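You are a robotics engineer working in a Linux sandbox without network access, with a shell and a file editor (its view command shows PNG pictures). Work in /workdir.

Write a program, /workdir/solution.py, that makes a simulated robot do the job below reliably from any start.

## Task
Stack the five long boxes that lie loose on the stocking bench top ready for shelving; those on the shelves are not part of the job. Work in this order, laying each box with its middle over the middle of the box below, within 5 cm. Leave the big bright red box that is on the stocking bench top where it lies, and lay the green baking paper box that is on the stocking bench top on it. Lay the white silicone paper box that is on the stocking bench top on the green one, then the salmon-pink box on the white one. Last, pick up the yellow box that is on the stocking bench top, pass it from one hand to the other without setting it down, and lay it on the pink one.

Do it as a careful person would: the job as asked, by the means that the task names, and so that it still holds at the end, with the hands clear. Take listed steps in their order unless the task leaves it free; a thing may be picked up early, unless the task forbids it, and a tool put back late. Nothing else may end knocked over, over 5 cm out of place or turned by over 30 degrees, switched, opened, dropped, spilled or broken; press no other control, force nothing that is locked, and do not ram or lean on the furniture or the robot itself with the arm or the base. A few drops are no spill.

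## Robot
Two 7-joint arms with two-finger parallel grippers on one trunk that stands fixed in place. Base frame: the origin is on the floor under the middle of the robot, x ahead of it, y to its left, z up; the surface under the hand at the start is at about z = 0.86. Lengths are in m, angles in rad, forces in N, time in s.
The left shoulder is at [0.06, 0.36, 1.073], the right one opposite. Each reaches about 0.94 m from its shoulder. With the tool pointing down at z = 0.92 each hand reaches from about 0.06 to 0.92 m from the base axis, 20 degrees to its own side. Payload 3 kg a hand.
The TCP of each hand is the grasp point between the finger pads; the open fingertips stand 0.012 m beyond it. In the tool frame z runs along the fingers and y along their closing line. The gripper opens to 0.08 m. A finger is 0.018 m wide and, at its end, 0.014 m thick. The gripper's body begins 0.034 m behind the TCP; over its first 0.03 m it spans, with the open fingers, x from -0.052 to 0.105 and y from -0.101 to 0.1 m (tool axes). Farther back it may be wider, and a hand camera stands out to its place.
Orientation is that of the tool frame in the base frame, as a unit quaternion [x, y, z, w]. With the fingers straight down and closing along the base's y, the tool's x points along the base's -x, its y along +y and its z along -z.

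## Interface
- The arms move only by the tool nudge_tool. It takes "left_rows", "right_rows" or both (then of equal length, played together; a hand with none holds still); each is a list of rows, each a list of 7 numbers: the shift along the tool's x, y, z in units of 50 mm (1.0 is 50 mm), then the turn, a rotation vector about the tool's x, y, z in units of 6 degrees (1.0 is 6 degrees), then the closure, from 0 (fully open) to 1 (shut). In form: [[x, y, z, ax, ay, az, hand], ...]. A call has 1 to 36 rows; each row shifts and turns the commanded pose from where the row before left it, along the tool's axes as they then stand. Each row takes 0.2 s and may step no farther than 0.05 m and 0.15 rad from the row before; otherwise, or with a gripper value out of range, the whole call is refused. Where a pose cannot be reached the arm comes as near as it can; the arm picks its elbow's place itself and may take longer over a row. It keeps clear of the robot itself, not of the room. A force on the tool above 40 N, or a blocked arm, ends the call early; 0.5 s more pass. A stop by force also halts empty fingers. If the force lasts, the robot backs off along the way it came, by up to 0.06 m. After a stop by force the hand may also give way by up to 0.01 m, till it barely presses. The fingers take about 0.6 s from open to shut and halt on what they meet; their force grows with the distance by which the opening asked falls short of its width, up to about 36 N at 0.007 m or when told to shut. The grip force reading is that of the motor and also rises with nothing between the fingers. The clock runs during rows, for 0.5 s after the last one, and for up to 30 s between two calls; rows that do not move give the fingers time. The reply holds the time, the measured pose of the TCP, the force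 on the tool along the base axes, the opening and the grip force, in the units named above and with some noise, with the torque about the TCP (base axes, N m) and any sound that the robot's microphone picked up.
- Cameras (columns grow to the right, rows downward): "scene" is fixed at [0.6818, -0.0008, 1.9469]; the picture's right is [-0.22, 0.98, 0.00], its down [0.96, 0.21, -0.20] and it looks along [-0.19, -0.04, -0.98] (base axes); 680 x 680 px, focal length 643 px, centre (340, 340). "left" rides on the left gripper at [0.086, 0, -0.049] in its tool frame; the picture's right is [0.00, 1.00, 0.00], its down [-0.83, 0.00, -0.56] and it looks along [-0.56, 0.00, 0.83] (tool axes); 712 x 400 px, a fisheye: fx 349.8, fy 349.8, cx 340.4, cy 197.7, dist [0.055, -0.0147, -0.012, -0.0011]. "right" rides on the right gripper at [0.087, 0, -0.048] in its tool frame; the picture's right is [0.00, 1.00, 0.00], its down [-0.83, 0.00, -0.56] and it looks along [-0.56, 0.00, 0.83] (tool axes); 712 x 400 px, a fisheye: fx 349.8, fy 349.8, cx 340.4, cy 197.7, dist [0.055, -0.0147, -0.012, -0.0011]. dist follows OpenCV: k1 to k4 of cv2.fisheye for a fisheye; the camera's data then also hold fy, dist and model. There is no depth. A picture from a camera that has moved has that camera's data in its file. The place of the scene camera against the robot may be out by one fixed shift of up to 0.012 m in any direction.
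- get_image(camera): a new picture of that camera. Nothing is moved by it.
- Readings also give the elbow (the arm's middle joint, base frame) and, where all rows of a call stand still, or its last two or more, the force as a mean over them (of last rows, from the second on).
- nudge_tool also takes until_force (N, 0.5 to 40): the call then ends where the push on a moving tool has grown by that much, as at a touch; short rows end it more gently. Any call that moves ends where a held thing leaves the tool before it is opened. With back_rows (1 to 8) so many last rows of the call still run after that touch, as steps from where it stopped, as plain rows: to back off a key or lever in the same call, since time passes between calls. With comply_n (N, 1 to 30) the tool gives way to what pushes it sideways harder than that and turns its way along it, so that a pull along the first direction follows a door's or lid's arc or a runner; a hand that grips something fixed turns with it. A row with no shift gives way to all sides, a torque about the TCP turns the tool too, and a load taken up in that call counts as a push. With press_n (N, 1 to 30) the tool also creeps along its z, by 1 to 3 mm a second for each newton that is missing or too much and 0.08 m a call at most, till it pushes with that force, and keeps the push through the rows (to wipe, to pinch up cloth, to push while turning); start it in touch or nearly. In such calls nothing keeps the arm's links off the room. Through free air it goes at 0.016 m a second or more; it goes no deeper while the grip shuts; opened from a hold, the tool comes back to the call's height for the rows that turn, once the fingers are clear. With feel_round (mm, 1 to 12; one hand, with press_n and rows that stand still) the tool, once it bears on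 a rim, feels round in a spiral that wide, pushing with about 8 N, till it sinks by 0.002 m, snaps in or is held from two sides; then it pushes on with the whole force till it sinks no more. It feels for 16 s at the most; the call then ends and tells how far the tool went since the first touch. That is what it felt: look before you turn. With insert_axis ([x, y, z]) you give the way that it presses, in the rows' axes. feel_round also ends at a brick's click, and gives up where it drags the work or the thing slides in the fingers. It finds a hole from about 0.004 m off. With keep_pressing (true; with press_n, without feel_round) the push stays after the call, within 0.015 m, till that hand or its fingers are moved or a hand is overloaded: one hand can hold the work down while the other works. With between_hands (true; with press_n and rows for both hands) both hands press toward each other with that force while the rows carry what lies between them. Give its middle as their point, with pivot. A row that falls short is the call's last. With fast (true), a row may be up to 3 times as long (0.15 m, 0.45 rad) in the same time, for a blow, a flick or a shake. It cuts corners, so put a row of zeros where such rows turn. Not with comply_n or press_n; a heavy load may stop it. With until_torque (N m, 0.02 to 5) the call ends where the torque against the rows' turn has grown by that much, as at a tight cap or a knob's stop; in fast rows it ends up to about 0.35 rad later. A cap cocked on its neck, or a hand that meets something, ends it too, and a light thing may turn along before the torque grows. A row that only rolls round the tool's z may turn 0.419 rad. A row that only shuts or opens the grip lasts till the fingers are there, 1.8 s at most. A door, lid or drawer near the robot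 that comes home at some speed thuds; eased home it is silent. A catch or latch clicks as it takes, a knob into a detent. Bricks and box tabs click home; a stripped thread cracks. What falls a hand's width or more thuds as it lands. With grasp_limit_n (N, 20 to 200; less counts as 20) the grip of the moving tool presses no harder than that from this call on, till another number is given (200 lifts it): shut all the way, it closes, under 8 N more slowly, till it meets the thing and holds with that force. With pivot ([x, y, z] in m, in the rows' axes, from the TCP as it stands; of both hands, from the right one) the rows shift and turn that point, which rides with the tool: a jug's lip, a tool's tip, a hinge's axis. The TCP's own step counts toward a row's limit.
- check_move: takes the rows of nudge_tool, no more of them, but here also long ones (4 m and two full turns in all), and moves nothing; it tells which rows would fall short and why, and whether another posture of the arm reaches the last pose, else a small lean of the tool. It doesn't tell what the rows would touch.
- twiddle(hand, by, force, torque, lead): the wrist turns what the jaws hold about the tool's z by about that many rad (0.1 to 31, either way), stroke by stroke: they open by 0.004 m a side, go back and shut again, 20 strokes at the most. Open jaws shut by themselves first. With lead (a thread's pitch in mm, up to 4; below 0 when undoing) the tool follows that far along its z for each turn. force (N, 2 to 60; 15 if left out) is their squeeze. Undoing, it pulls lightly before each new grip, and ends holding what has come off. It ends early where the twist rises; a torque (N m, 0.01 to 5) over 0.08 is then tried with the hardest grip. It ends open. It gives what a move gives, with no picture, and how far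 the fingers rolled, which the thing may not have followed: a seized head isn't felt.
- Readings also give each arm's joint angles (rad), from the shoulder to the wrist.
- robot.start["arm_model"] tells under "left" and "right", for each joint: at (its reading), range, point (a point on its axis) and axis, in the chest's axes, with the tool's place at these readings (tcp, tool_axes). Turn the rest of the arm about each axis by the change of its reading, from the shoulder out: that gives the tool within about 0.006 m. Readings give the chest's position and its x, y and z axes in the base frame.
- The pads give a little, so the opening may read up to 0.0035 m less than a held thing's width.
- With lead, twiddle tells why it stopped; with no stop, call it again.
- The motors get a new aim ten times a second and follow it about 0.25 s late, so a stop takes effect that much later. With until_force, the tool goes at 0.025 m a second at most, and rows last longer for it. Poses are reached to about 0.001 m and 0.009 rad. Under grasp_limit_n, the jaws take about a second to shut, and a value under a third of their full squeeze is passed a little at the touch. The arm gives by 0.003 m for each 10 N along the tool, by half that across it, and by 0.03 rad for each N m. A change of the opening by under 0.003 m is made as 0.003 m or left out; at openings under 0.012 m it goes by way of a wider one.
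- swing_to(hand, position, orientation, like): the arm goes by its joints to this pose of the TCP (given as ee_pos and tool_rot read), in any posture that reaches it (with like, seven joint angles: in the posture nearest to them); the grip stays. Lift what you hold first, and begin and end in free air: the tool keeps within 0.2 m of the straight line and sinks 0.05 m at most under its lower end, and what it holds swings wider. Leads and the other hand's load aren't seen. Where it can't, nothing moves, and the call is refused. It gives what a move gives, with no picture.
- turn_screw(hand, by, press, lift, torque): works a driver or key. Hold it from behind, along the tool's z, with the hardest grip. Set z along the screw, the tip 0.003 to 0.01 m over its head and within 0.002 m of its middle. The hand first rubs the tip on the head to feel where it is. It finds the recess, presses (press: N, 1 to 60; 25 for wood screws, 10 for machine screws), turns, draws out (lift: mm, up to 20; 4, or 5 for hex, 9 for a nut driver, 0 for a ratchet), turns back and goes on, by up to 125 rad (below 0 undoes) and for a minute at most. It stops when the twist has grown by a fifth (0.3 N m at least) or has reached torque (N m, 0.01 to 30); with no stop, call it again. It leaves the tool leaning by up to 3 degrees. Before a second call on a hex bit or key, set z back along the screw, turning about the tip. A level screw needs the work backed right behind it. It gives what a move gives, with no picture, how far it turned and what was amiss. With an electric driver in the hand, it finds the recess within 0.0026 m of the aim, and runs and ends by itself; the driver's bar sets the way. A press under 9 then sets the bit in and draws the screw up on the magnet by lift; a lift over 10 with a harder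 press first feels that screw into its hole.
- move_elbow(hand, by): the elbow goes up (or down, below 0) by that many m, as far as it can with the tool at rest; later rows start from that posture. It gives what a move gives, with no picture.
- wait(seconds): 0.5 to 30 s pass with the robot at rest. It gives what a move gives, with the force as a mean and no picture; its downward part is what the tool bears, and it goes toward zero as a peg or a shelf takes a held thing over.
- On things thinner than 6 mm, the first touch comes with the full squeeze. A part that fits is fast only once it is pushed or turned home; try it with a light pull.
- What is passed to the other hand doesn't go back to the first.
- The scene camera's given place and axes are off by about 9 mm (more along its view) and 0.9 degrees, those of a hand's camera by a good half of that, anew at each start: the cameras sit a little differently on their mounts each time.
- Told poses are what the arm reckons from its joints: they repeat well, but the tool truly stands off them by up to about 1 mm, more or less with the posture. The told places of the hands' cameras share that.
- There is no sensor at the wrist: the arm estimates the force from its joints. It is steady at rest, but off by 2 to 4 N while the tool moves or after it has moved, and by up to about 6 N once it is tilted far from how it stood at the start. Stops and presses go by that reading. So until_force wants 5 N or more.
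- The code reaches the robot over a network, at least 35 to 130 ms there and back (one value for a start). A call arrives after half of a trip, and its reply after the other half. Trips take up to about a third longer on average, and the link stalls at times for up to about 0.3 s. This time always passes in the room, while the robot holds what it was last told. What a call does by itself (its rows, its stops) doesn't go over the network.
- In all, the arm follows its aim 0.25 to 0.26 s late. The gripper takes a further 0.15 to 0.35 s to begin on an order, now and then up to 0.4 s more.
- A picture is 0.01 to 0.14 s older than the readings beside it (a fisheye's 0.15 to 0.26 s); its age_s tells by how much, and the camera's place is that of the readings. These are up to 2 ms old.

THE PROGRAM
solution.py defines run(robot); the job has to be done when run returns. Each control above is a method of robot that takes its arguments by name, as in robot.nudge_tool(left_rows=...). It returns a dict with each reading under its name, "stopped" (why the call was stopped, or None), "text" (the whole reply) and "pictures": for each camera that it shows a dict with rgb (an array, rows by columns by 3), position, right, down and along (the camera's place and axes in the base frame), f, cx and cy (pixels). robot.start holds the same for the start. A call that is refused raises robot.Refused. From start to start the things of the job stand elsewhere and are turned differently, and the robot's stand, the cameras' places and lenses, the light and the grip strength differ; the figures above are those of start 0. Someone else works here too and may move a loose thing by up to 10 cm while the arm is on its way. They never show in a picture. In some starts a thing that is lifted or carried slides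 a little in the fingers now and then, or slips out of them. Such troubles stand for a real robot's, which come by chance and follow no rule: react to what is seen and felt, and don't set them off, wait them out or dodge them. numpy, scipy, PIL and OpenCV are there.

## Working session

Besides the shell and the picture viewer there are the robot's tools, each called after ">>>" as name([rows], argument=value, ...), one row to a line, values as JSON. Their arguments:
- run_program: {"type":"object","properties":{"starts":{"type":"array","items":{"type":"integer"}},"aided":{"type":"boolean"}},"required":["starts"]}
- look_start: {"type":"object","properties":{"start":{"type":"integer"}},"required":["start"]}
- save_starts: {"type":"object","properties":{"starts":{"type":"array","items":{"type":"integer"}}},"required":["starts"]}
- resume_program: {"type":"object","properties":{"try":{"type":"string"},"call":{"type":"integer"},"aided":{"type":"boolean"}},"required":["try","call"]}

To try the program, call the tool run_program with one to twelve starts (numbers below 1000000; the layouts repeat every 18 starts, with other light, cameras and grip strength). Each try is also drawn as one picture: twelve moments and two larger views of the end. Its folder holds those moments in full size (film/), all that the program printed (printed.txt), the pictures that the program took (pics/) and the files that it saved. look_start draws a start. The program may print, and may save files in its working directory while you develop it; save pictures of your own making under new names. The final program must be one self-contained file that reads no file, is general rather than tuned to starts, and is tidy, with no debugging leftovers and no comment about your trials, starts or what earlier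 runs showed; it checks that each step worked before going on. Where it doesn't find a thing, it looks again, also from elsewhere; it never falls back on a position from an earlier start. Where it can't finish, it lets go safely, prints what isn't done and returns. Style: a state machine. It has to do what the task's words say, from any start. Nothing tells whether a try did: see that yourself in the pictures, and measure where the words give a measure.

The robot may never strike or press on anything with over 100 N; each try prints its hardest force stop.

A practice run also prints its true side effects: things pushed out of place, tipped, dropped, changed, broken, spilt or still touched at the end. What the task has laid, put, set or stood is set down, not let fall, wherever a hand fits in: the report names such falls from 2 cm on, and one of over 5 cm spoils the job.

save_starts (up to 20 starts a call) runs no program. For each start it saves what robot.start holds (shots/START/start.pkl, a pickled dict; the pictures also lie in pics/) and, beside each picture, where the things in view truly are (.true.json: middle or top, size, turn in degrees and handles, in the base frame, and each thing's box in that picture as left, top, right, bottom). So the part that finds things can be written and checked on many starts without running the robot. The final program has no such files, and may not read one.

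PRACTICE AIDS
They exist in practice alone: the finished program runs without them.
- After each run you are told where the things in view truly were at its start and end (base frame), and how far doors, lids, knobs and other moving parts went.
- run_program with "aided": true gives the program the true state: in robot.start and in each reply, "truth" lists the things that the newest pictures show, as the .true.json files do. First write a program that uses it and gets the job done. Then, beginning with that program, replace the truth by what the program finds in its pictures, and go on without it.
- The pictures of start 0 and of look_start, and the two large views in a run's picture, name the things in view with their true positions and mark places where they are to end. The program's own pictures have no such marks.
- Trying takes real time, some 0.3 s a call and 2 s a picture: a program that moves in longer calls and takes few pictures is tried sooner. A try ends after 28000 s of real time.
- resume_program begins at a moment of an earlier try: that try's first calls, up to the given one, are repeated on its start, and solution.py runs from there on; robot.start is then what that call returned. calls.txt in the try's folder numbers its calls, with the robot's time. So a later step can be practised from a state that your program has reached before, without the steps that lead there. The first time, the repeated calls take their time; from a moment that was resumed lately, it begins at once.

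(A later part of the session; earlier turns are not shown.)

```bash
cd /workdir; cat src/d_plan.py
```

```text
# ---------------------------------------------------------------- planning

PASS_TILT = 14 * DEG    # both wrists lean outward, so that the fingers can be close together
PASS_DEPTH = 0.018
GIVER_OFFSET = 0.047    # from the middle of the box; much more, and it tips in the fingers
TAKER_OFFSET = 0.041
PASS_FOOT = BENCH_Z + 0.07
CARRY_FOOT = BENCH_Z + 0.045
CLUTTER_TOP = BENCH_Z + 0.10
LAY_HEIGHT = 0.04       # of a box over its goal, as it comes in from the side
SIGHT_HEIGHT = 0.15     # of the TCP over its place on a box, for a look at that box
AWKWARD = 4.5           # the cost from which a grip is better avoided


@dataclass(frozen=True)
class Grip:
    """How a hand takes a box from above, with its fingers on the long sides."""
    way: int            # whether the hand's camera lies along the box's axis (1) or against it (-1)
    offset: float       # of the fingers from the box's middle, towards the camera
    depth: float        # of the TCP under the box's top
    opening: float      # of the fingers before they shut
    tilt: float = 0.0   # of the wrist towards the camera
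    lean: float = 0.0   # of the wrist across the box; the pads then hold by their edges, so only near the middle

    def tool(self, box):
        axes = turn([self.lean, 0, 0]) @ np.diag([self.way, -self.way, -1]) @ turn([0, -self.tilt, 0])
        return box @ Frame(np.array([self.way * self.offset, 0, box.half[2] - self.depth]), axes)

    def shut(self):
        return replace(self, lean=0.0)

    @property
    def cost(self):
        return (30 * abs(self.offset) + 100 * (0.023 - self.depth) + 60 * (FULL_OPENING - self.opening)
                + 5 * abs(self.tilt) + 14 * abs(self.lean))


@dataclass(frozen=True)
class Press:
    """How a hand sets its fingertips on a box's top, one behind the other, to draw it over the bench."""
    way: int            # on which side of the box the hand's camera lies
    offset: float       # of the fingers from the box's middle
    tilt: float         # of the wrist towards the camera
    opening: float = FULL_OPENING

    def tool(self, box):
        axes = turn(self.way * 90 * DEG * UP) @ DOWN @ turn([0, -self.tilt, 0])
        fingertip = np.array([0.009, 0, 0.012])
        return box @ Frame(np.array([self.offset, 0, box.half[2]]) - axes @ fingertip, axes)

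    @property
    def cost(self):
        return 20 * abs(self.offset) + 2 * self.tilt


def grips(name, giving=False):
    """The ways to take a box, the most secure first."""
    openings = (FULL_OPENING, SIZES[name][1] + 0.012)
    if giving:
        ways = product((1, -1), [GIVER_OFFSET], [PASS_DEPTH], openings, [PASS_TILT])
    else:
        offsets, depths = (0, -0.02, 0.02, -0.03, 0.03, -0.038, 0.038), (0.023, 0.019, 0.015)
        ways = [*product((1, -1), offsets, depths, openings),
                *product((1, -1), offsets, [0.018], openings, (-8 * DEG, 8 * DEG)),
                *product((1, -1), offsets[:3], depths, openings, [0], np.array([-5, 5, -11, 11]) * DEG)]
    return sorted((Grip(*way) for way in ways), key=lambda grip: grip.cost)


def taker_grip(giver_grip):
    return Grip(-giver_grip.way, TAKER_OFFSET, PASS_DEPTH, FULL_OPENING, PASS_TILT)


@dataclass
class Errand:
    """One box to be taken somewhere."""
    name: str
    hand: str
    grip: object  # a Grip, or a Press
    goal: Box
    cost: float
    stacking: bool = False
    meeting: Box = None  # where it is passed to the other hand, if it is


def cheapest(errands):
    return min((errand for errand in errands if errand.cost < np.inf), key=lambda errand: errand.cost, default=None)


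def stack_of(boxes):
    """The boxes that lie as they should, from the bottom up."""
    stack = [boxes["red"]]
    for name in ORDER[1:]:
        if name not in boxes or not stack[-1].bears_squarely(boxes[name]):
            break
        stack.append(boxes[name])
    return stack


def stages(boxes, name):
    """How the other boxes lie now, and after each one is stacked, till it is this box's turn."""
    future, stack = dict(boxes), stack_of(boxes)
    layouts = [apart_from(future, name)]
    for index in range(len(stack), ORDER.index(name)):
        future[ORDER[index]] = future[ORDER[index - 1]].carrying(ORDER[index])
        layouts.append(apart_from(future, name))
    return layouts


def apart_from(boxes, *names):
    return [box for name, box in boxes.items() if name not in names]


def overhead(hand, tool, boxes, back=0.0):
    """An upright pose well above the tool's and clear of the boxes, for a look from close by."""
    pose = upright_tool(tool.centre + SIGHT_HEIGHT * UP, tool.yaw).shifted([back, 0, 0, 0, 0, 0])
    while clearance(hand_points(hand, within_reach(hand, pose), FULL_OPENING), boxes) < 0.025:
        pose = pose.moved(0.02 * UP)
    return within_reach(hand, pose)


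def swept_parts(hand, tool, held):
    """Points of the hand, and of the box in it if there is one.

    The long end of a box that is held off its middle may droop, unless the hand's camera is
    tilted down onto the short end.
    """
    parts = [hand_points(hand, tool, FULL_OPENING)]
    if held:
        points = held.underside()
        may_tip = abs(held.centre[0]) > 0.025 and abs(held.axes[2, 0]) < 0.2
        droop = 0.12 * may_tip * np.maximum(0.0, points[:, :1] * np.sign(held.centre[0]))
        parts.append(tool.world(points) - droop * UP)
    return parts


class Planner:
    """Chooses the next errand, and the ways that the hands go."""

    def __init__(self, bench):
        self.bench = bench
        self.failed = []   # poses of the tool that did not work out
        self.taker = None  # the hand to which the last box has been passed

    def hands_for(self, box):
        """A box that has been passed stays with its taker."""
        return [self.taker] if self.taker and box.name == ORDER[-1] else list(HANDS)

    def pose_cost(self, hand, tool, opening, obstacles, gap_needed=0.005):
        spare = min(reach_left(hand, tool), reach_left(hand, tool.moved(0.03 * UP)))
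        if spare < 0.008 or abs(wrist_twist(hand, tool)[1]) > 140 * DEG:
            return np.inf
        points = hand_points(hand, tool, opening)
        gap = min(clearance(points, obstacles), self.bench.off_carton(points) + 0.003) - gap_needed
        if gap < 0:
            return np.inf
        low = points[points[:, 2] < CLUTTER_TOP]
        return (2 * ramp(gap, 0.012, 0) + ramp(spare, 0.035, 0.008) + 0.15 * self.bench.cluttered(low).sum()
                + 0.3 * abs(wrap(tool.yaw - HANDS[hand] * 90 * DEG))
                + 2 * sum(tool.near(failed, 0.012, 4 * DEG) for failed in self.failed))

    def take_cost(self, box, obstacles, hands=None, limit=np.inf):
        """The cost of the best grip on the box; infinite if there is none under the limit."""
        best = limit
        for grip, hand in product(grips(box.name), hands or self.hands_for(box)):
            if grip.cost >= best:
                break
            best = min(best, grip.cost + self.pose_cost(hand, grip.tool(box), grip.opening, obstacles))
        return best if best < limit and not any(box.bears(other) for other in obstacles) else np.inf

    def best_end(self, hand, grip, start, goal, obstacles):
        """Which way round the hand lays the box at the goal, and at what cost."""
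        yaw = pose_numbers(hand, grip.tool(start))[3]
        options = []
        for end in (goal, goal.reversed()):
            tool = grip.shut().tool(end)
            swing = abs(pose_numbers(hand, tool)[3] - yaw)
            options.append((self.pose_cost(hand, tool, grip.opening, obstacles) + 0.4 * swing, end))
        return min(options, key=lambda option: option[0])

    def carry(self, box, goal, obstacles, hands):
        """The best errand that takes the box to the goal in one hand, or None."""
        best, best_cost = None, np.inf
        for hand in hands:
            if min(reach_left(hand, upright_tool(end.centre, 0)) for end in (box, goal)) < -0.08:
                continue
            for grip in grips(box.name):
                if grip.cost >= best_cost:
                    break
                cost = grip.cost + self.pose_cost(hand, grip.tool(box), grip.opening, obstacles)
                if cost < best_cost:
                    end_cost, end = self.best_end(hand, grip, box, goal, obstacles)
                    if cost + end_cost < best_cost:
                        best_cost = cost + end_cost
                        best = Errand(box.name, hand, grip, end, best_cost)
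        return best

    def meeting_place(self, box, goal, obstacles):
        """A place low over the bare bench where both hands can hold the box, lying along y."""
        grip = Grip(1, GIVER_OFFSET, PASS_DEPTH, FULL_OPENING, PASS_TILT)
        options = []
        for xy in grid(np.arange(0.38, 0.68, 0.03), np.arange(-0.2, 0.36, 0.04)):
            place = Box.flat(box.name, xy, 90 * DEG, PASS_FOOT)
            cost = (np.linalg.norm(xy - box.centre[:2]) + np.linalg.norm(xy - goal.centre[:2]) + abs(xy[1])
                    + 2 * ramp(self.bench.inland(place.centre), 0.12, 0.02)
                    + ramp(self.bench.room(place.underside()).min(), 0.03, 0)
                    + 2 * ramp(min(other.beside(place.underside()).min() for other in obstacles), 0.10, 0))
            options.append((cost, place))
        for _, place in sorted(options, key=lambda option: option[0]):
            right = taker_grip(grip).tool(place)
            tools = (("left", grip.tool(place)), ("right", right), ("right", right.moved([0, -0.08, 0.1])))
            if clearance(place.underside(), obstacles) > 0.03 and all(
                    self.pose_cost(hand, tool, FULL_OPENING, obstacles, 0.025) < np.inf for hand, tool in tools):
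                return place
        return None

    def hand_over(self, box, goal, obstacles):
        """The best errand that takes the box to the goal through both hands, or None."""
        place = self.meeting_place(box, goal, obstacles)
        errands = []
        for hand, grip in product(HANDS, grips(box.name, giving=True) if place else ()):
            meeting = place if grip.way == HANDS[hand] else place.reversed()
            cost = grip.cost + self.pose_cost(hand, grip.tool(box), grip.opening, obstacles)
            swing = pose_numbers(hand, grip.tool(box))[3] - pose_numbers(hand, grip.tool(meeting))[3]
            end_cost, end = self.best_end(other_hand(hand), taker_grip(grip), meeting, goal, obstacles)
            errands.append(Errand(box.name, hand, grip, end, cost + 0.4 * abs(swing) + end_cost, meeting=meeting))
        return cheapest(errands)

    def stacking(self, box, goal, obstacles):
        """The best errand that lays the box on the stack, or None."""
        if box.name == ORDER[-1] and not self.taker:
            errand = self.hand_over(box, goal, obstacles)
        else:
            errand = self.carry(box, goal, obstacles, self.hands_for(box))
        return errand and replace(errand, stacking=True)

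    def free_spots(self, box, obstacles, stack):
        """Places on the bare bench for the box, clear of the stack at its full height; the best first."""
        tower = Box.flat("red", stack.centre, stack.yaw, BENCH_Z + 0.25)
        places = grid(np.arange(0.36, 0.88, 0.02), np.arange(-0.7, 0.5, 0.02), [BENCH_Z])
        spots = []
        for yaw in np.arange(0, 180, 15) * DEG:
            shape = Box.flat(box.name, (0, 0), yaw)
            feet = places[:, None] + shape.underside() * [1, 1, 0]
            jaws = places[:, None] + grid([-0.03, 0.03], np.linspace(-0.1, 0.1, 5), [0]) @ shape.axes.T
            room = self.bench.room(feet).min(1)
            gap = np.min([other.beside(feet).min(1) for other in obstacles], axis=0)
            head_room = tower.beside(jaws).min(1)
            costs = (np.linalg.norm(places[:, :2] - box.centre[:2], axis=1)
                     + 0.5 * np.linalg.norm(places[:, :2] - stack.centre[:2], axis=1)
                     + 0.15 * abs(wrap(yaw - box.yaw, np.pi)) + 0.1 * abs(wrap(yaw - stack.yaw, np.pi))
                     + 0.15 * (ramp(room, 0.05, 0.015) + ramp(gap, 0.08, 0.035) + ramp(head_room, 0.05, 0.015)
                               + ramp(self.bench.inland(places), 0.12, 0.04)))
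            good = (room > 0.015) & (gap > 0.035) & (head_room > 0.015)
            spots += [(cost, place, yaw) for cost, place in zip(costs[good], places[good])]
        spots.sort(key=lambda spot: spot[0])
        return (Box.flat(box.name, place, yaw) for _, place, yaw in spots)

    def set_aside(self, box, boxes, keep_clear=()):
        """An errand that lays the box where it is in no one's way and can be stacked from, or None."""
        obstacles = apart_from(boxes, box.name)
        pile = [boxes["red"]]
        for name in ORDER[1:ORDER.index(box.name) + 1]:
            pile.append(pile[-1].carrying(name))
        goal = pile.pop()
        movers = [hand for hand in self.hands_for(box) if self.take_cost(box, obstacles, [hand]) < np.inf]
        pickers = [hand for hand in self.hands_for(box) if self.take_cost(goal, pile, [hand]) < np.inf]
        if box.name == ORDER[-1] and not self.taker:
            pickers = [other_hand(hand) for hand in pickers]
        for spot in self.free_spots(box, [*obstacles, *keep_clear], boxes["red"]) if movers and pickers else ():
            costs = self.take_cost(spot, obstacles, movers, 1.0), self.take_cost(spot, obstacles + pile, pickers, 1.0)
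            if max(costs) < 1:
                errand = self.carry(box, spot, obstacles, movers)
                if errand:
                    return errand
        return None

    def pull_clear(self, box, boxes):
        """An errand that draws a box which lies too close to another to where it can be taken, or None."""
        obstacles = apart_from(boxes, box.name)
        if box.foot > BENCH_Z + 0.008 or box.slope > 3 * DEG or any(box.bears(other) for other in obstacles):
            return None
        presses = [Press(*way) for way in product((1, -1), (0, -0.05, 0.05), np.array([0, 15, 28, 36]) * DEG)]
        starts = [(press.cost + self.pose_cost(hand, press.tool(box), press.opening, obstacles), hand, press)
                  for hand, press in product(self.hands_for(box), presses)]
        starts = sorted((start for start in starts if start[0] < np.inf), key=lambda start: start[0])[:8]

        def gaps(place):
            return np.array([other.beside(place.underside()).min() for other in obstacles])

        errands, least_gaps = [], np.minimum(gaps(box) - 0.002, 0.01)
        least_room = min(self.bench.room(box.underside()).min() - 0.001, 0.008)
        farthest = 0.04 if self.bench.may_lie_on_paper(box) else 0.2  # a sheet under it would be dragged along
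        for heading in np.arange(0, 360, 30) * DEG:
            movers = starts
            for distance in np.arange(0.02, farthest + 0.01, 0.02):
                goal = box.shifted([distance * np.cos(heading), distance * np.sin(heading), 0, 0, 0, 0])
                movers = [(cost, hand, press) for cost, hand, press in movers
                          if self.pose_cost(hand, press.tool(goal), press.opening, obstacles) < np.inf]
                if (not movers or (gaps(goal) < least_gaps).any() or self.bench.inland(goal.centre) < 0.045
                        or self.bench.room(goal.underside()).min() < least_room):
                    break
                cost, hand, press = movers[0]
                errands.append(Errand(box.name, hand, press, goal,
                                      cost + 15 * distance + self.take_cost(goal, obstacles, limit=3.0)))
        return cheapest(errands)

    def free_up(self, box, boxes):
        """An errand after which the box is easier to take, or None."""
        if self.take_cost(box, apart_from(boxes, box.name)) < AWKWARD + 1:
            return self.set_aside(box, boxes) or self.pull_clear(box, boxes)
        return self.pull_clear(box, boxes) or self.set_aside(box, boxes)

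    def next_errand(self, boxes):
        """The next box onto the stack; or first, whatever has to be moved for that. None if stuck."""
        stack = stack_of(boxes)
        box = boxes[ORDER[len(stack)]]
        obstacles = apart_from(boxes, box.name)
        loose = [other for other in obstacles if other not in stack]
        on_top = [other for other in loose if any(below.bears(other) for below in (box, *stack))]
        if on_top:
            return self.set_aside(max(on_top, key=lambda other: other.top), boxes)
        for other in loose:
            costs = [self.take_cost(other, layout) for layout in stages(boxes, other.name)]
            if costs[-1] >= max(AWKWARD, costs[0] + 1) and costs[0] <= min(costs):
                errand = self.free_up(other, boxes)
                if errand:
                    return errand
        errand = self.take_cost(box, obstacles) > AWKWARD + 1 and self.pull_clear(box, boxes)
        errand = errand or self.stacking(box, stack[-1].carrying(box.name), obstacles) or self.free_up(box, boxes)
        if errand:
            return errand
        for other in loose + stack[1:][-1:]:
            rest = {each.name: each for each in apart_from(boxes, other.name)}
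            freeing = self.free_up(box, rest)
            errand = freeing and (self.set_aside(other, boxes, [freeing.goal]) or self.pull_clear(other, boxes))
            if errand:
                return errand
        if self.taker:
            self.taker = None
            return self.next_errand(boxes)
        return None

    def risk(self, hand, tool, obstacles, held):
        """The cost of a metre's travel here: by the carton, or where a held box had better not fall."""
        parts = swept_parts(hand, tool, held)
        cost = sum(80 * ramp(self.bench.off_carton(part), 0.035, -0.035) ** 2 for part in parts)
        if held:
            gap = min((box.beside(parts[1]).min() for box in obstacles), default=1.0)
            cost += ramp(gap, 0.06, 0.0) + 10 * ramp(self.bench.inland(tool.world(held.centre)), 0.06, 0.0)
        return cost

    def route(self, hand, start, goal, obstacles, held=None):
        """Poses from start to goal: straight as seen from above, or bent where that is safer."""
        ends = np.array([pose_numbers(hand, start), pose_numbers(hand, goal)])
        length = np.linalg.norm(ends[1, :2] - ends[0, :2]) + 0.2 * abs(ends[1, 3] - ends[0, 3])
        marks = np.linspace(0, length, int(length / 0.012) + 2)
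        best, best_cost = None, np.inf
        for bend in (0.0, 0.06, -0.06, 0.12, 0.18):
            if abs(bend) >= best_cost:
                break
            numbers = np.linspace(*ends, len(marks))
            numbers[:, 0] -= np.sign(bend) * np.minimum(abs(bend), np.minimum(marks, length - marks))
            strides = np.maximum(np.linalg.norm(np.gradient(numbers[:, :2], axis=0), axis=1), marks[1])
            poses = self.lifted(hand, numbers, marks, obstacles, held)
            cost = abs(bend) + strides @ [self.risk(hand, pose, obstacles, held) for pose in poses]
            if cost < best_cost:
                best, best_cost = poses, cost
        return best + [goal]

    def lifted(self, hand, numbers, marks, obstacles, held):
        """The poses along a way, as high as it takes. A held box goes no higher than that."""
        if held is not None:
            numbers[:, 2] = BENCH_Z
        gap = 0.03 if held is not None else 0.04
        for _ in range(2):
            needed = []
            for pose in (within_reach(hand, numbers_pose(row)) for row in numbers):
                points = np.vstack(swept_parts(hand, pose, held))
                lifts = [0.0, CARRY_FOOT - points[:, 2].min(), *(CLUTTER_TOP - points[self.bench.cluttered(points), 2])]
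                for box in obstacles:
                    lifts.extend(LAY_HEIGHT - box.above(points[box.beside(points) < gap]))
                needed.append(pose.centre[2] + max(lifts))
            numbers[:, 2] = np.max(needed - 3 * np.abs(marks[:, None] - marks), axis=1)
        return [within_reach(hand, numbers_pose(row)) for row in numbers]

    def side_step(self, hand, held, start, goal, obstacles):
        """A pose beside the stack, in which the scene camera sees both the stack and the held box.

        Should the box slip out there, it had best fall where it can be taken again.
        """
        options = []
        for side in (-0.16, -0.145, -0.13, 0.13, 0.145, 0.16):
            place = goal.shifted([0, side, 0, 0, 0, 0]).moved(LAY_HEIGHT * UP)
            tool = place @ held.inverse()
            fallen = Box.flat(place.name, place.centre, place.yaw)
            cost = (np.linalg.norm(place.centre[:2] - start.centre[:2]) - 2 * abs(side)
                    + 0.5 * (goal.local(start.centre)[1] * side < -0.008)
                    + 2 * ramp(self.bench.inland(place.centre), 0.07, 0.01)
                    + 0.3 * ramp(min(box.beside(place.underside()).min() for box in obstacles), 0.02, 0)
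                    + 0.08 * min(self.take_cost(fallen, obstacles, limit=5.0), 7.0)
                    + 0.6 * self.bench.cluttered(place.underside()).any()
                    + 3 * ramp(self.bench.off_carton(np.vstack(swept_parts(hand, tool, held))), 0.05, 0.01)
                    + 5 * max(0.0, 0.02 - reach_left(hand, tool)))
            options.append((cost, within_reach(hand, tool, 0.015)))
        return min(options, key=lambda option: option[0])[1]
```

```bash
cd /workdir; cat src/e_job.py
```

```text
# ---------------------------------------------------------------- the job

MAX_SETBACKS = 30
MAX_STEPS = 500
CARRY_STEP = 0.035   # m in a row, with a box in the hand
PULL_FORCE = 8       # N on a box's top, to draw it over the bench
NEAREST_SIGHT = 0.021  # a hand's camera makes nothing of a face that is closer than this
LOOKOUTS = {"right": ((0.50, -0.50), (0.70, -0.55), (0.50, -0.80), (0.60, -0.20)),
            "left": ((0.50, 0.50), (0.68, 0.50), (0.50, 0.75), (0.60, 0.20))}


class State(Enum):
    SURVEY = auto()   # look over the whole bench
    PLAN = auto()     # choose the next errand
    SIGHT = auto()    # look at the box from close by
    PULL = auto()     # draw it clear of its neighbour
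    GRASP = auto()    # take it and lift it
    PASS = auto()     # pass it to the other hand
    AIM = auto()      # bring it beside the stack and look at both
    LAY = auto()      # set it down and let go
    VERIFY = auto()   # see that it lies as it should
    RECOVER = auto()  # get the hands free after a setback
    DONE = auto()
    GIVE_UP = auto()


class Job:
    """The state machine. Each state's method does its step, checks it and names the next state."""

    def __init__(self, robot):
        self.arms = Arms(robot)
        self.first_views = [self.arms.view(hand, robot.start) for hand in HANDS]
        self.planner = None
        self.boxes = {}         # where the boxes lie, but for a held one
        self.first_places = {}  # where they lay at first
        self.untouched = set()  # the names of those that still lie there
        self.outlines = []      # all that the cameras have seen of them there
        self.errand = None
        self.hand = None        # the hand at work
        self.held = None        # the box in that hand, in the tool's axes
        self.dropped = None     # the name of a box that was last known to be in a hand
        self.doubted = None     # a box's place that the last look before a grasp did not bear out
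        self.survey_due = True
        self.setbacks = 0

    def run(self):
        steps = {State.SURVEY: self.survey, State.PLAN: self.plan, State.SIGHT: self.sight,
                 State.PULL: self.pull, State.GRASP: self.grasp, State.PASS: self.pass_over,
                 State.AIM: self.aim, State.LAY: self.lay, State.VERIFY: self.verify,
                 State.RECOVER: self.recover}
        state = State.SURVEY
        for _ in range(MAX_STEPS):
            try:
                state = steps[state]()
            except Setback as setback:
                print(f"Setback in {state.name.lower()}: {setback}")
                self.setbacks += 1
                state = State.RECOVER if self.setbacks < MAX_SETBACKS else State.GIVE_UP
            if state in (State.DONE, State.GIVE_UP):
                break
        if state is State.DONE:
            print("The five boxes are stacked.")
        else:
            self.give_up()

    # ---- moving

    def travel(self, hand, goal):
        """Take a hand, and the box in it if there is one, to a pose by a clear way."""
        held = self.held if hand == self.hand else None
        start = self.arms.aims[hand]
        if self.planner:
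            poses = self.planner.route(hand, start, goal, self.boxes.values(), held)
        else:
            poses = [start.moved(max(0.0, goal.centre[2] - 0.1 - start.centre[2]) * UP), goal]
        self.arms.move(hand, poses, CARRY_STEP if held else 0.045)
        if held:
            self.check_hold()

    def park(self, *hands):
        for hand in hands:
            if not self.arms.tool(hand).near(parking(hand), 0.02, 5 * DEG):
                self.travel(hand, parking(hand))

    def descend(self, tool, height):
        """Bring the hand at work over the pose, and then straight down to that height above it."""
        hand = self.hand
        if abs(self.arms.opening(hand) - self.errand.grip.opening) > 0.004:
            self.arms.set_opening(hand, self.errand.grip.opening)
        rise = self.arms.aims[hand].centre[2] - tool.centre[2]
        self.arms.move(hand, [within_reach(hand, tool.moved(lift * UP), 0.003) for lift in (rise, height)], 0.03)

    def withdraw(self, hand, opening=FULL_OPENING, outward=0.0):
        """Open the fingers and lift them clear of the box between them."""
        self.arms.set_opening(hand, opening)
        tool = self.arms.aims[hand]
        self.arms.move(hand, [within_reach(hand, tool.moved(0.05 * UP + outward * tool.axes[:, 0]), 0.003)], 0.02)

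    def let_go(self, box):
        self.boxes[box.name] = box
        self.held = self.dropped = None
        self.withdraw(self.hand, FULL_OPENING if self.errand.stacking else self.errand.grip.opening)

    def check_hold(self):
        if not self.arms.holds(self.hand, self.held.name):
            raise Setback(f"the {self.held.name} box is no longer in the fingers")

    def held_box(self):
        return self.arms.tool(self.hand) @ self.held

    # ---- finding the boxes

    def in_the_way(self, name):
        """The boxes that may hide this one."""
        held = [self.held_box()] if self.held and self.held.name != name else []
        return apart_from(self.boxes, name) + held

    def is_covered(self, box):
        return any(box.bears(other) and abs(wrap(box.yaw - other.yaw, np.pi)) < 20 * DEG
                   for other in self.boxes.values())

    def settled(self, found):
        """The fit, made again lying flat unless something props the box up."""
        box, others = found.box, self.in_the_way(found.box.name)
        floors = [BENCH_Z] + [other.top for other in others if other.beside(box.centre) < 0.005]
        floor = min(floors, key=lambda level: abs(level - box.foot))
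        sunken = box.corners()[:, 2].min() < BENCH_Z - 0.012
        gaps = [other.beside(box.underside()).min() for other in others]
        gaps.append(self.planner.bench.room(box.underside()).min() if self.planner else 0.0)
        if not sunken and min(gaps) < 0.01 and (abs(floor - box.foot) > 0.016 or box.slope > 3 * DEG):
            return found
        views = [outline.view for outline in found.outlines]
        return fit(Box.flat(box.name, box.centre, box.yaw, floor), views, LYING, others)

    def find_again(self, view, box, radius=0.13):
        """The fit of a box at or near its known place and at the same height, or None."""
        others = self.in_the_way(box.name)
        aslant = box.slope > 3 * DEG
        found = fit(box, [view], ANYHOW if aslant else LYING, others)
        if aslant:
            return self.settled(found) if found.sides > 30 and found.support > 0.7 else None
        if found.sides > 30 and found.support > 0.88:
            return found
        found, merit = find(view, box, radius, 45 * DEG, LYING, others)
        return found if merit > 0.15 and found.support > 0.65 else None

    def find_anywhere(self, view, name):
        guess = Box.flat(name, (0.6, -0.08), 0.0)
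        found, merit = find(view, guess, 0.7, 90 * DEG, LEVEL, self.in_the_way(name))
        return self.settled(found) if merit > 0.2 else None

    def find_close_up(self, view, box):
        """The fit of a box under the hand's camera; aslant or at another height only if that is clear."""
        best = self.find_again(view, box)
        needed = best.support + 0.15 if best else 0.65
        for rise in (0.0, 0.03, 0.06, -0.03):
            if needed < 1 and box.foot + rise > BENCH_Z - 0.01:
                guess = Box.flat(box.name, box.centre, box.yaw, box.foot + rise)
                free, merit = find(view, guess, 0.13, 45 * DEG, ANYHOW, self.in_the_way(box.name))
                free = merit > 0.15 and self.settled(free)
                if free and free.support > needed:
                    best, needed = free, free.support
        return best

    def looked_twice(self, box):
        """Whether the box was doubted at this place before, and has been sighted there again since."""
        before, self.doubted = self.doubted, box
        return before is not None and before.name == box.name and before.near(box, 0.006, 1.5 * DEG)

    def notice_moves(self, view, skip=None):
        """Follow the boxes that the view shows to have been moved. Returns their names."""
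        moved = []
        for name, box in list(self.boxes.items()):
            if name == skip or self.is_covered(box):
                continue
            found = self.find_again(view, box)
            if (found and not found.box.near(box, 0.015, 3 * DEG) and found.ends >= 4 and found.support > 0.8
                    and (view.colour_share(found.box, self.in_the_way(name)) or 0) > 0.6
                    and self.relocate(view, found.box)):
                moved.append(name)
        return moved

    def relocate(self, view, box, alone=False):
        """Note a box's new place, if it can rest there. Returns whether it can.

        The boxes under it have gone with it, unless the view shows the lowest to have stayed.
        """
        before = self.boxes[box.name]
        beneath = sorted((other for other in self.boxes.values() if other.bears(before) and self.is_covered(other)),
                         key=lambda other: other.foot)
        if beneath:
            carried = [box @ before.inverse() @ other for other in beneath]
            around = [other for other in self.in_the_way(box.name) if other not in beneath] + [box]
            stayed, gone = (fit(pile[0], [view], LYING, around + pile[1:]).support for pile in (beneath, carried))
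            if not alone and stayed < gone + 0.1:
                self.boxes.update((other.name, other) for other in carried)
            elif beneath[-1].beside(box.centre) > 0.005:
                return False
        self.boxes[box.name] = box
        self.untouched.discard(box.name)
        return True

    def stack_has_moved(self, scene):
        """Follow the box that the held one is to lie on. Returns whether it has been moved."""
        below = self.boxes[ORDER[ORDER.index(self.held.name) - 1]]
        if below.name in self.notice_moves(scene):
            return True
        share = scene.colour_share(below, self.in_the_way(below.name))
        if share is not None and share < 0.1 and not self.find_again(scene, below, 0.01):
            raise Setback(f"the {below.name} box is no longer on top of the stack")
        return False

    def recount_stack(self, view, pile):
        """Find the top of what was stacked, and keep the boxes under it. Returns whether it was found."""
        for height in reversed(range(len(pile))):
            guess = pile[height]
            found, merit = find(view, guess, 0.15, 90 * DEG, LYING)
            if merit < 0.15:
                continue
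            in_place = found.box.near(guess, 0.015, 3 * DEG) or found.box.reversed().near(guess, 0.015, 3 * DEG)
            on_bench = Box.flat(guess.name, guess.centre, guess.yaw)
            if in_place or not height or merit > find(view, on_bench, 0.3, 90 * DEG, LYING)[1]:
                self.boxes = {box.name: box for box in pile[:height + 1]}
                loose = guess.name == self.dropped or not height
                if (in_place and not loose) or self.relocate(view, found.box, alone=loose):
                    return True
        return False

    def calibrate(self, views, radius):
        """Fit the cameras' errors and the boxes' first places to each other, with these views added."""
        count = len(self.outlines)
        for view in views:
            seen = dict(self.boxes)
            for _ in range(2):
                fits = []
                for name in sorted(self.untouched):
                    found, merit = find(view, seen[name], radius, 4 * DEG, LEVEL, apart_from(seen, name))
                    if merit > 0.15 and found.support > 0.6 and found.box.near(self.boxes[name], 1.5 * radius, 4 * DEG):
                        seen[name] = found.box
                        fits.append(found)
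            self.outlines += [found.outlines[0] for found in fits]
        if len(self.outlines) > count:
            self.first_places, _ = adjust(self.first_places, self.outlines, 2 * LYING, list(self.arms.cameras.values()))
            self.boxes.update((name, self.first_places[name]) for name in self.untouched)

    # ---- seeing a held box

    def between_fingers(self, box, shift_back=0.0):
        """The box put square and midway between the fingers of the hand at work, in that tool's axes."""
        held = self.arms.tool(self.hand).inverse() @ box.shifted([-shift_back, 0, 0, 0, 0, 0])
        across = np.array([0.0, np.sign(held.axes[1, 1]), 0.0])
        along = unit(held.axes[:, 0] * [1, 0, 1])
        axes = np.column_stack([along, across, np.cross(along, across)])
        return replace(held, centre=held.centre * [1, 0, 1], axes=axes)

    def sense_sag(self):
        """See from the hand at work how far the box has sunk and tipped in its fingers."""
        view, guess = self.arms.look(self.hand), self.held_box()
        found = fit_held(guess, self.arms.tool(self.hand).centre, view)
        distance = found.box.local(view.frame()[0])[2] - guess.half[2]
        if distance > NEAREST_SIGHT and found.support > 0.75 and found.sides >= 12:
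            self.held = self.between_fingers(found.box, guess.local(found.box.centre)[0])

    def sense_shift(self, scene):
        """See in the scene how far the box has slid along between the fingers."""
        box = self.held_box()
        others = self.in_the_way(box.name)
        (match, score), = search(scene, box, 0.13, 0.0, others)
        along, across, _ = box.local(match.centre)
        if score > 0.1 and abs(across) < 0.02:
            found = fit(box.shifted([along, 0, 0, 0, 0, 0]), [scene], LYING * [1, 0.2, 0, 0, 0, 0.2], others)
            if found.ends >= 4 and found.support > 0.6:
                self.held = self.between_fingers(found.box)

    def watch_hold(self):
        """See from the free hand how the box sits in the other. Returns whether it was seen."""
        self.check_hold()
        view = self.arms.look(other_hand(self.hand))
        found = fit(self.held_box(), [view], HELD, reaches=(0.02, 0.01, 0.005, 0.003))
        if found.support > 0.6:
            self.held = self.between_fingers(found.box)
        return found.support > 0.6

    # ---- the states

    def survey(self):
        self.park(*HANDS)
        scene = self.arms.look("scene")
        pile = stack_of(self.boxes) if "red" in self.boxes else []
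        if pile and ORDER[len(pile):len(pile) + 1] == (self.dropped,):
            pile.append(pile[-1].carrying(self.dropped))
        if not self.recount_stack(scene, pile) and pile:
            hand = max(HANDS, key=lambda hand: reach_left(hand, upright_tool(pile[-1].centre, 0)))
            yaw = parking(hand).yaw + wrap(pile[-1].yaw - parking(hand).yaw, np.pi)
            self.travel(hand, overhead(hand, upright_tool(pile[-1].centre + 0.03 * UP, yaw), pile))
            view = self.arms.look(hand)
            self.park(hand)
            if not self.recount_stack(view, pile):
                self.boxes = {}
        self.dropped = None
        for name in ("red", "green", "yellow", "pink", "white"):
            found = None if name in self.boxes else self.find_anywhere(scene, name)
            if found:
                self.boxes[name] = found.box
        if not self.planner and self.boxes:
            self.first_places = {name: Box.flat(name, box.centre, box.yaw) for name, box in self.boxes.items()}
            self.untouched = set(self.boxes)
            self.calibrate([scene, *self.first_views, *map(self.arms.look, HANDS)], 0.06)
            self.planner = Planner(Bench(scene, self.boxes.values()))
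        for hand, places in LOOKOUTS.items():
            for xy in places:
                missing = [name for name in ORDER if name not in self.boxes]
                if missing:
                    self.travel(hand, within_reach(hand, upright_tool([*xy, 1.2], parking(hand).yaw)))
                    view = self.arms.look(hand)
                    for found in filter(None, (self.find_anywhere(view, name) for name in missing)):
                        self.boxes[found.box.name] = found.box
            self.park(hand)
        self.survey_due = False
        return State.PLAN

    def plan(self):
        if self.survey_due:
            return State.SURVEY
        if "red" not in self.boxes or not self.planner:
            raise Setback("the red box is not to be seen")
        height = len(stack_of(self.boxes))
        if height == len(ORDER):
            return State.DONE
        if ORDER[height] not in self.boxes:
            raise Setback(f"the {ORDER[height]} box is not to be seen")
        self.errand = self.planner.next_errand(self.boxes)
        if not self.errand:
            raise Setback(f"there is no way to take the {ORDER[height]} box")
        self.hand = self.errand.hand
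        return State.SIGHT

    def sight(self):
        hand, box = self.hand, self.boxes[self.errand.name]
        self.park(other_hand(hand))
        for back in (0.0, -0.08, 0.15):
            self.travel(hand, overhead(hand, self.errand.grip.tool(box), self.boxes.values(), back))
            view = self.arms.look(hand)
            self.calibrate([view], 0.01)
            found = self.find_close_up(view, self.boxes[box.name])
            if found and found.ends >= 4:
                self.boxes[box.name] = found.box
                self.untouched.discard(box.name)
                if self.notice_moves(view, box.name) or not found.box.near(box, 0.01, 2.5 * DEG):
                    return State.PLAN
                return State.PULL if isinstance(self.errand.grip, Press) else State.GRASP
        raise Setback(f"the {box.name} box is not where it was")

    def pull(self):
        hand, box, goal = self.hand, self.boxes[self.errand.name], self.errand.goal
        tool = self.errand.grip.tool(box)
        self.descend(tool, 0.015)
        if not self.arms.touch_down(hand, tool):
            self.planner.failed.append(tool)
            raise Setback(f"the fingertips did not come to rest on the {box.name} box")
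        shift = (goal.centre - box.centre) * [1, 1, 0]
        stopped = self.arms.follow(hand, [self.arms.aims[hand].moved(shift)], 0.006, press_n=PULL_FORCE)
        if stopped:
            raise Setback(f"the {box.name} box would not be drawn aside: {stopped}")
        self.let_go(box.moved(shift))
        return State.VERIFY

    def grasp(self):
        hand, grip, box = self.hand, self.errand.grip, self.boxes[self.errand.name]
        tool = grip.tool(box)
        self.descend(tool, grip.depth + 0.03)
        found = self.find_close_up(self.arms.look(hand), box)
        in_place = found and found.box.near(box, 0.03, 2.5 * DEG) and abs(box.local(found.box.centre)[1]) < 0.007
        if not in_place and not self.looked_twice(box):
            return State.SIGHT
        if not self.arms.ease_to(hand, tool):
            self.planner.failed.append(tool)
            raise Setback(f"the hand met something on its way down to the {box.name} box")
        self.arms.set_opening(hand, 0.0)
        if not self.arms.holds(hand, box.name):
            raise Setback(f"the fingers did not shut on the {box.name} box")
        expected = grip.shut().tool(box).inverse() @ self.boxes.pop(box.name)
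        self.held, self.dropped = expected, box.name
        self.arms.move(hand, [within_reach(hand, tool.moved(0.03 * UP), 0.003)], 0.012)
        self.check_hold()
        scene = self.arms.look("scene")
        self.sense_sag()
        self.sense_shift(scene)
        self.notice_moves(scene)
        if not self.held.near(expected, 0.03, 6 * DEG) or expected.local(self.held.centre)[2] < -0.014:
            self.arms.touch_down(hand, tool)
            self.let_go(self.held_box())
            raise Setback(f"the {box.name} box sat badly in the fingers")
        return State.PASS if self.errand.meeting else State.AIM if self.errand.stacking else State.LAY

    def pass_over(self):
        giver, taker, name = self.hand, other_hand(self.hand), self.errand.name
        grip, outward = taker_grip(self.errand.grip), np.array([0.0, HANDS[taker], 0.0])
        self.travel(giver, self.errand.meeting @ self.held.inverse())
        self.arms.set_opening(taker, grip.opening)
        self.travel(taker, grip.tool(self.held_box()).moved(0.1 * UP + 0.08 * outward))
        if not self.watch_hold():
            raise Setback(f"the {taker} hand does not see the {name} box in the {giver} one")
        box, giving = self.held_box(), self.arms.tool(giver)
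        grip = replace(grip, offset=GIVER_OFFSET + TAKER_OFFSET + grip.way * box.local(giving.centre)[0])
        if grip.offset > TAKER_OFFSET + 0.016:
            raise Setback(f"the {name} box has slid too far to be passed")
        tool = grip.tool(box)
        self.arms.move(taker, [tool.moved(0.045 * UP + away * outward) for away in (0.04, 0.018)], 0.025)
        self.check_hold()
        if not self.arms.ease_to(taker, tool):
            raise Setback(f"the {taker} hand met something on its way to the {name} box")
        self.arms.set_opening(taker, SIZES[name][1] + 0.009)
        self.check_hold()
        self.arms.swap_grips(giver, taker)
        if not self.arms.holds(taker, name):
            raise Setback(f"the {taker} hand did not get hold of the {name} box")
        self.hand = taker
        self.held = self.between_fingers(box)
        self.withdraw(giver, outward=0.02)
        self.check_hold()
        self.planner.taker = taker
        self.arms.move(giver, [within_reach(giver, giving.moved(0.1 * UP - 0.08 * outward))])
        self.watch_hold()
        self.park(giver)
        self.check_hold()
        return State.AIM

    def aim(self):
        errand = self.errand
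        for _ in range(3):
            goal = self.boxes[ORDER[ORDER.index(errand.name) - 1]].carrying(errand.name)
            errand.goal = goal if abs(wrap(goal.yaw - errand.goal.yaw)) < 90 * DEG else goal.reversed()
            self.travel(self.hand, self.planner.side_step(self.hand, self.held, self.held_box(), errand.goal,
                                                          list(self.boxes.values())))
            scene = self.arms.look("scene")
            self.sense_sag()
            self.sense_shift(scene)
            if not self.stack_has_moved(scene):
                return State.LAY
        raise Setback("the stack does not stay in its place")

    def lay(self):
        hand, goal = self.hand, self.errand.goal
        self.travel(hand, within_reach(hand, (goal @ self.held.inverse()).moved(LAY_HEIGHT * UP), 0.003))
        self.sense_sag()
        tool = goal @ self.held.inverse()
        self.arms.follow(hand, [tool.moved(0.012 * UP)], 0.005, until_force=9)
        self.check_hold()
        at_rest = self.arms.touch_down(hand, tool, 0.035)
        self.check_hold()
        if not at_rest:
            raise Setback(f"the {goal.name} box did not come to rest where it should")
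        if self.errand.stacking and self.stack_has_moved(self.arms.look("scene")):
            self.arms.move(hand, [within_reach(hand, tool.moved(LAY_HEIGHT * UP), 0.003)], 0.012)
            return State.AIM
        self.let_go(goal)
        return State.VERIFY

    def verify(self):
        hand, box = self.hand, self.boxes[self.errand.name]
        self.travel(hand, overhead(hand, upright_tool(box.centre, self.arms.tool(hand).yaw), self.boxes.values()))
        view, others = self.arms.look(hand), self.in_the_way(box.name)
        found = fit(box, [view], LYING, others)
        as_laid = (found.support > 0.4 and found.box.near(box, 0.012, 2 * DEG)
                   and (view.colour_share(box, others) or 0) > 0.5)
        if found.support > 0.85 or not as_laid:
            found = self.find_close_up(view, box)
            if not found or abs(found.box.foot - box.foot) > 0.012:
                raise Setback(f"the {box.name} box does not lie where it was laid")
            self.boxes[box.name] = found.box
        self.survey_due |= self.errand.stacking and box.name == ORDER[-1]
        return State.PLAN

    def recover(self):
        self.survey_due = True
        self.untouched.clear()
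        if self.held and not self.arms.holds(self.hand, self.held.name):
            self.held = None
        for hand in HANDS:
            if not (self.held and hand == self.hand) and self.arms.tool(hand).centre[2] < parking(hand).centre[2] - 0.01:
                self.withdraw(hand, outward=0.02 if self.held else 0.0)
        if not self.held:
            return State.SURVEY
        self.park(other_hand(self.hand))
        obstacles = list(self.boxes.values())
        for spot in self.planner.free_spots(self.held_box(), obstacles, self.boxes["red"]):
            for goal in sorted((spot, spot.reversed()), key=lambda end: abs(wrap(end.yaw - self.held_box().yaw))):
                if self.planner.pose_cost(self.hand, goal @ self.held.inverse(), FULL_OPENING, obstacles) < 1.5:
                    self.errand = replace(self.errand, goal=goal, stacking=False, meeting=None)
                    return State.LAY
        return State.GIVE_UP

    def give_up(self):
        """Set down what is held, clear the hands and say what is left to do."""
        with suppress(Setback):
            if self.recover() is State.LAY:
                self.lay()
        with suppress(Setback):
            if self.held:
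                self.arms.touch_down(self.hand, self.arms.tool(self.hand).moved((BENCH_Z - self.held_box().foot) * UP))
                self.let_go(self.held_box())
        for hand in HANDS:
            with suppress(Setback):
                self.park(hand)
        height = len(stack_of(self.boxes)) if "red" in self.boxes else 1
        print("Not done. Not seen to be stacked:", ", ".join(ORDER[height:]) or "the last look at the stack failed")


def run(robot):
    Job(robot).run()
```

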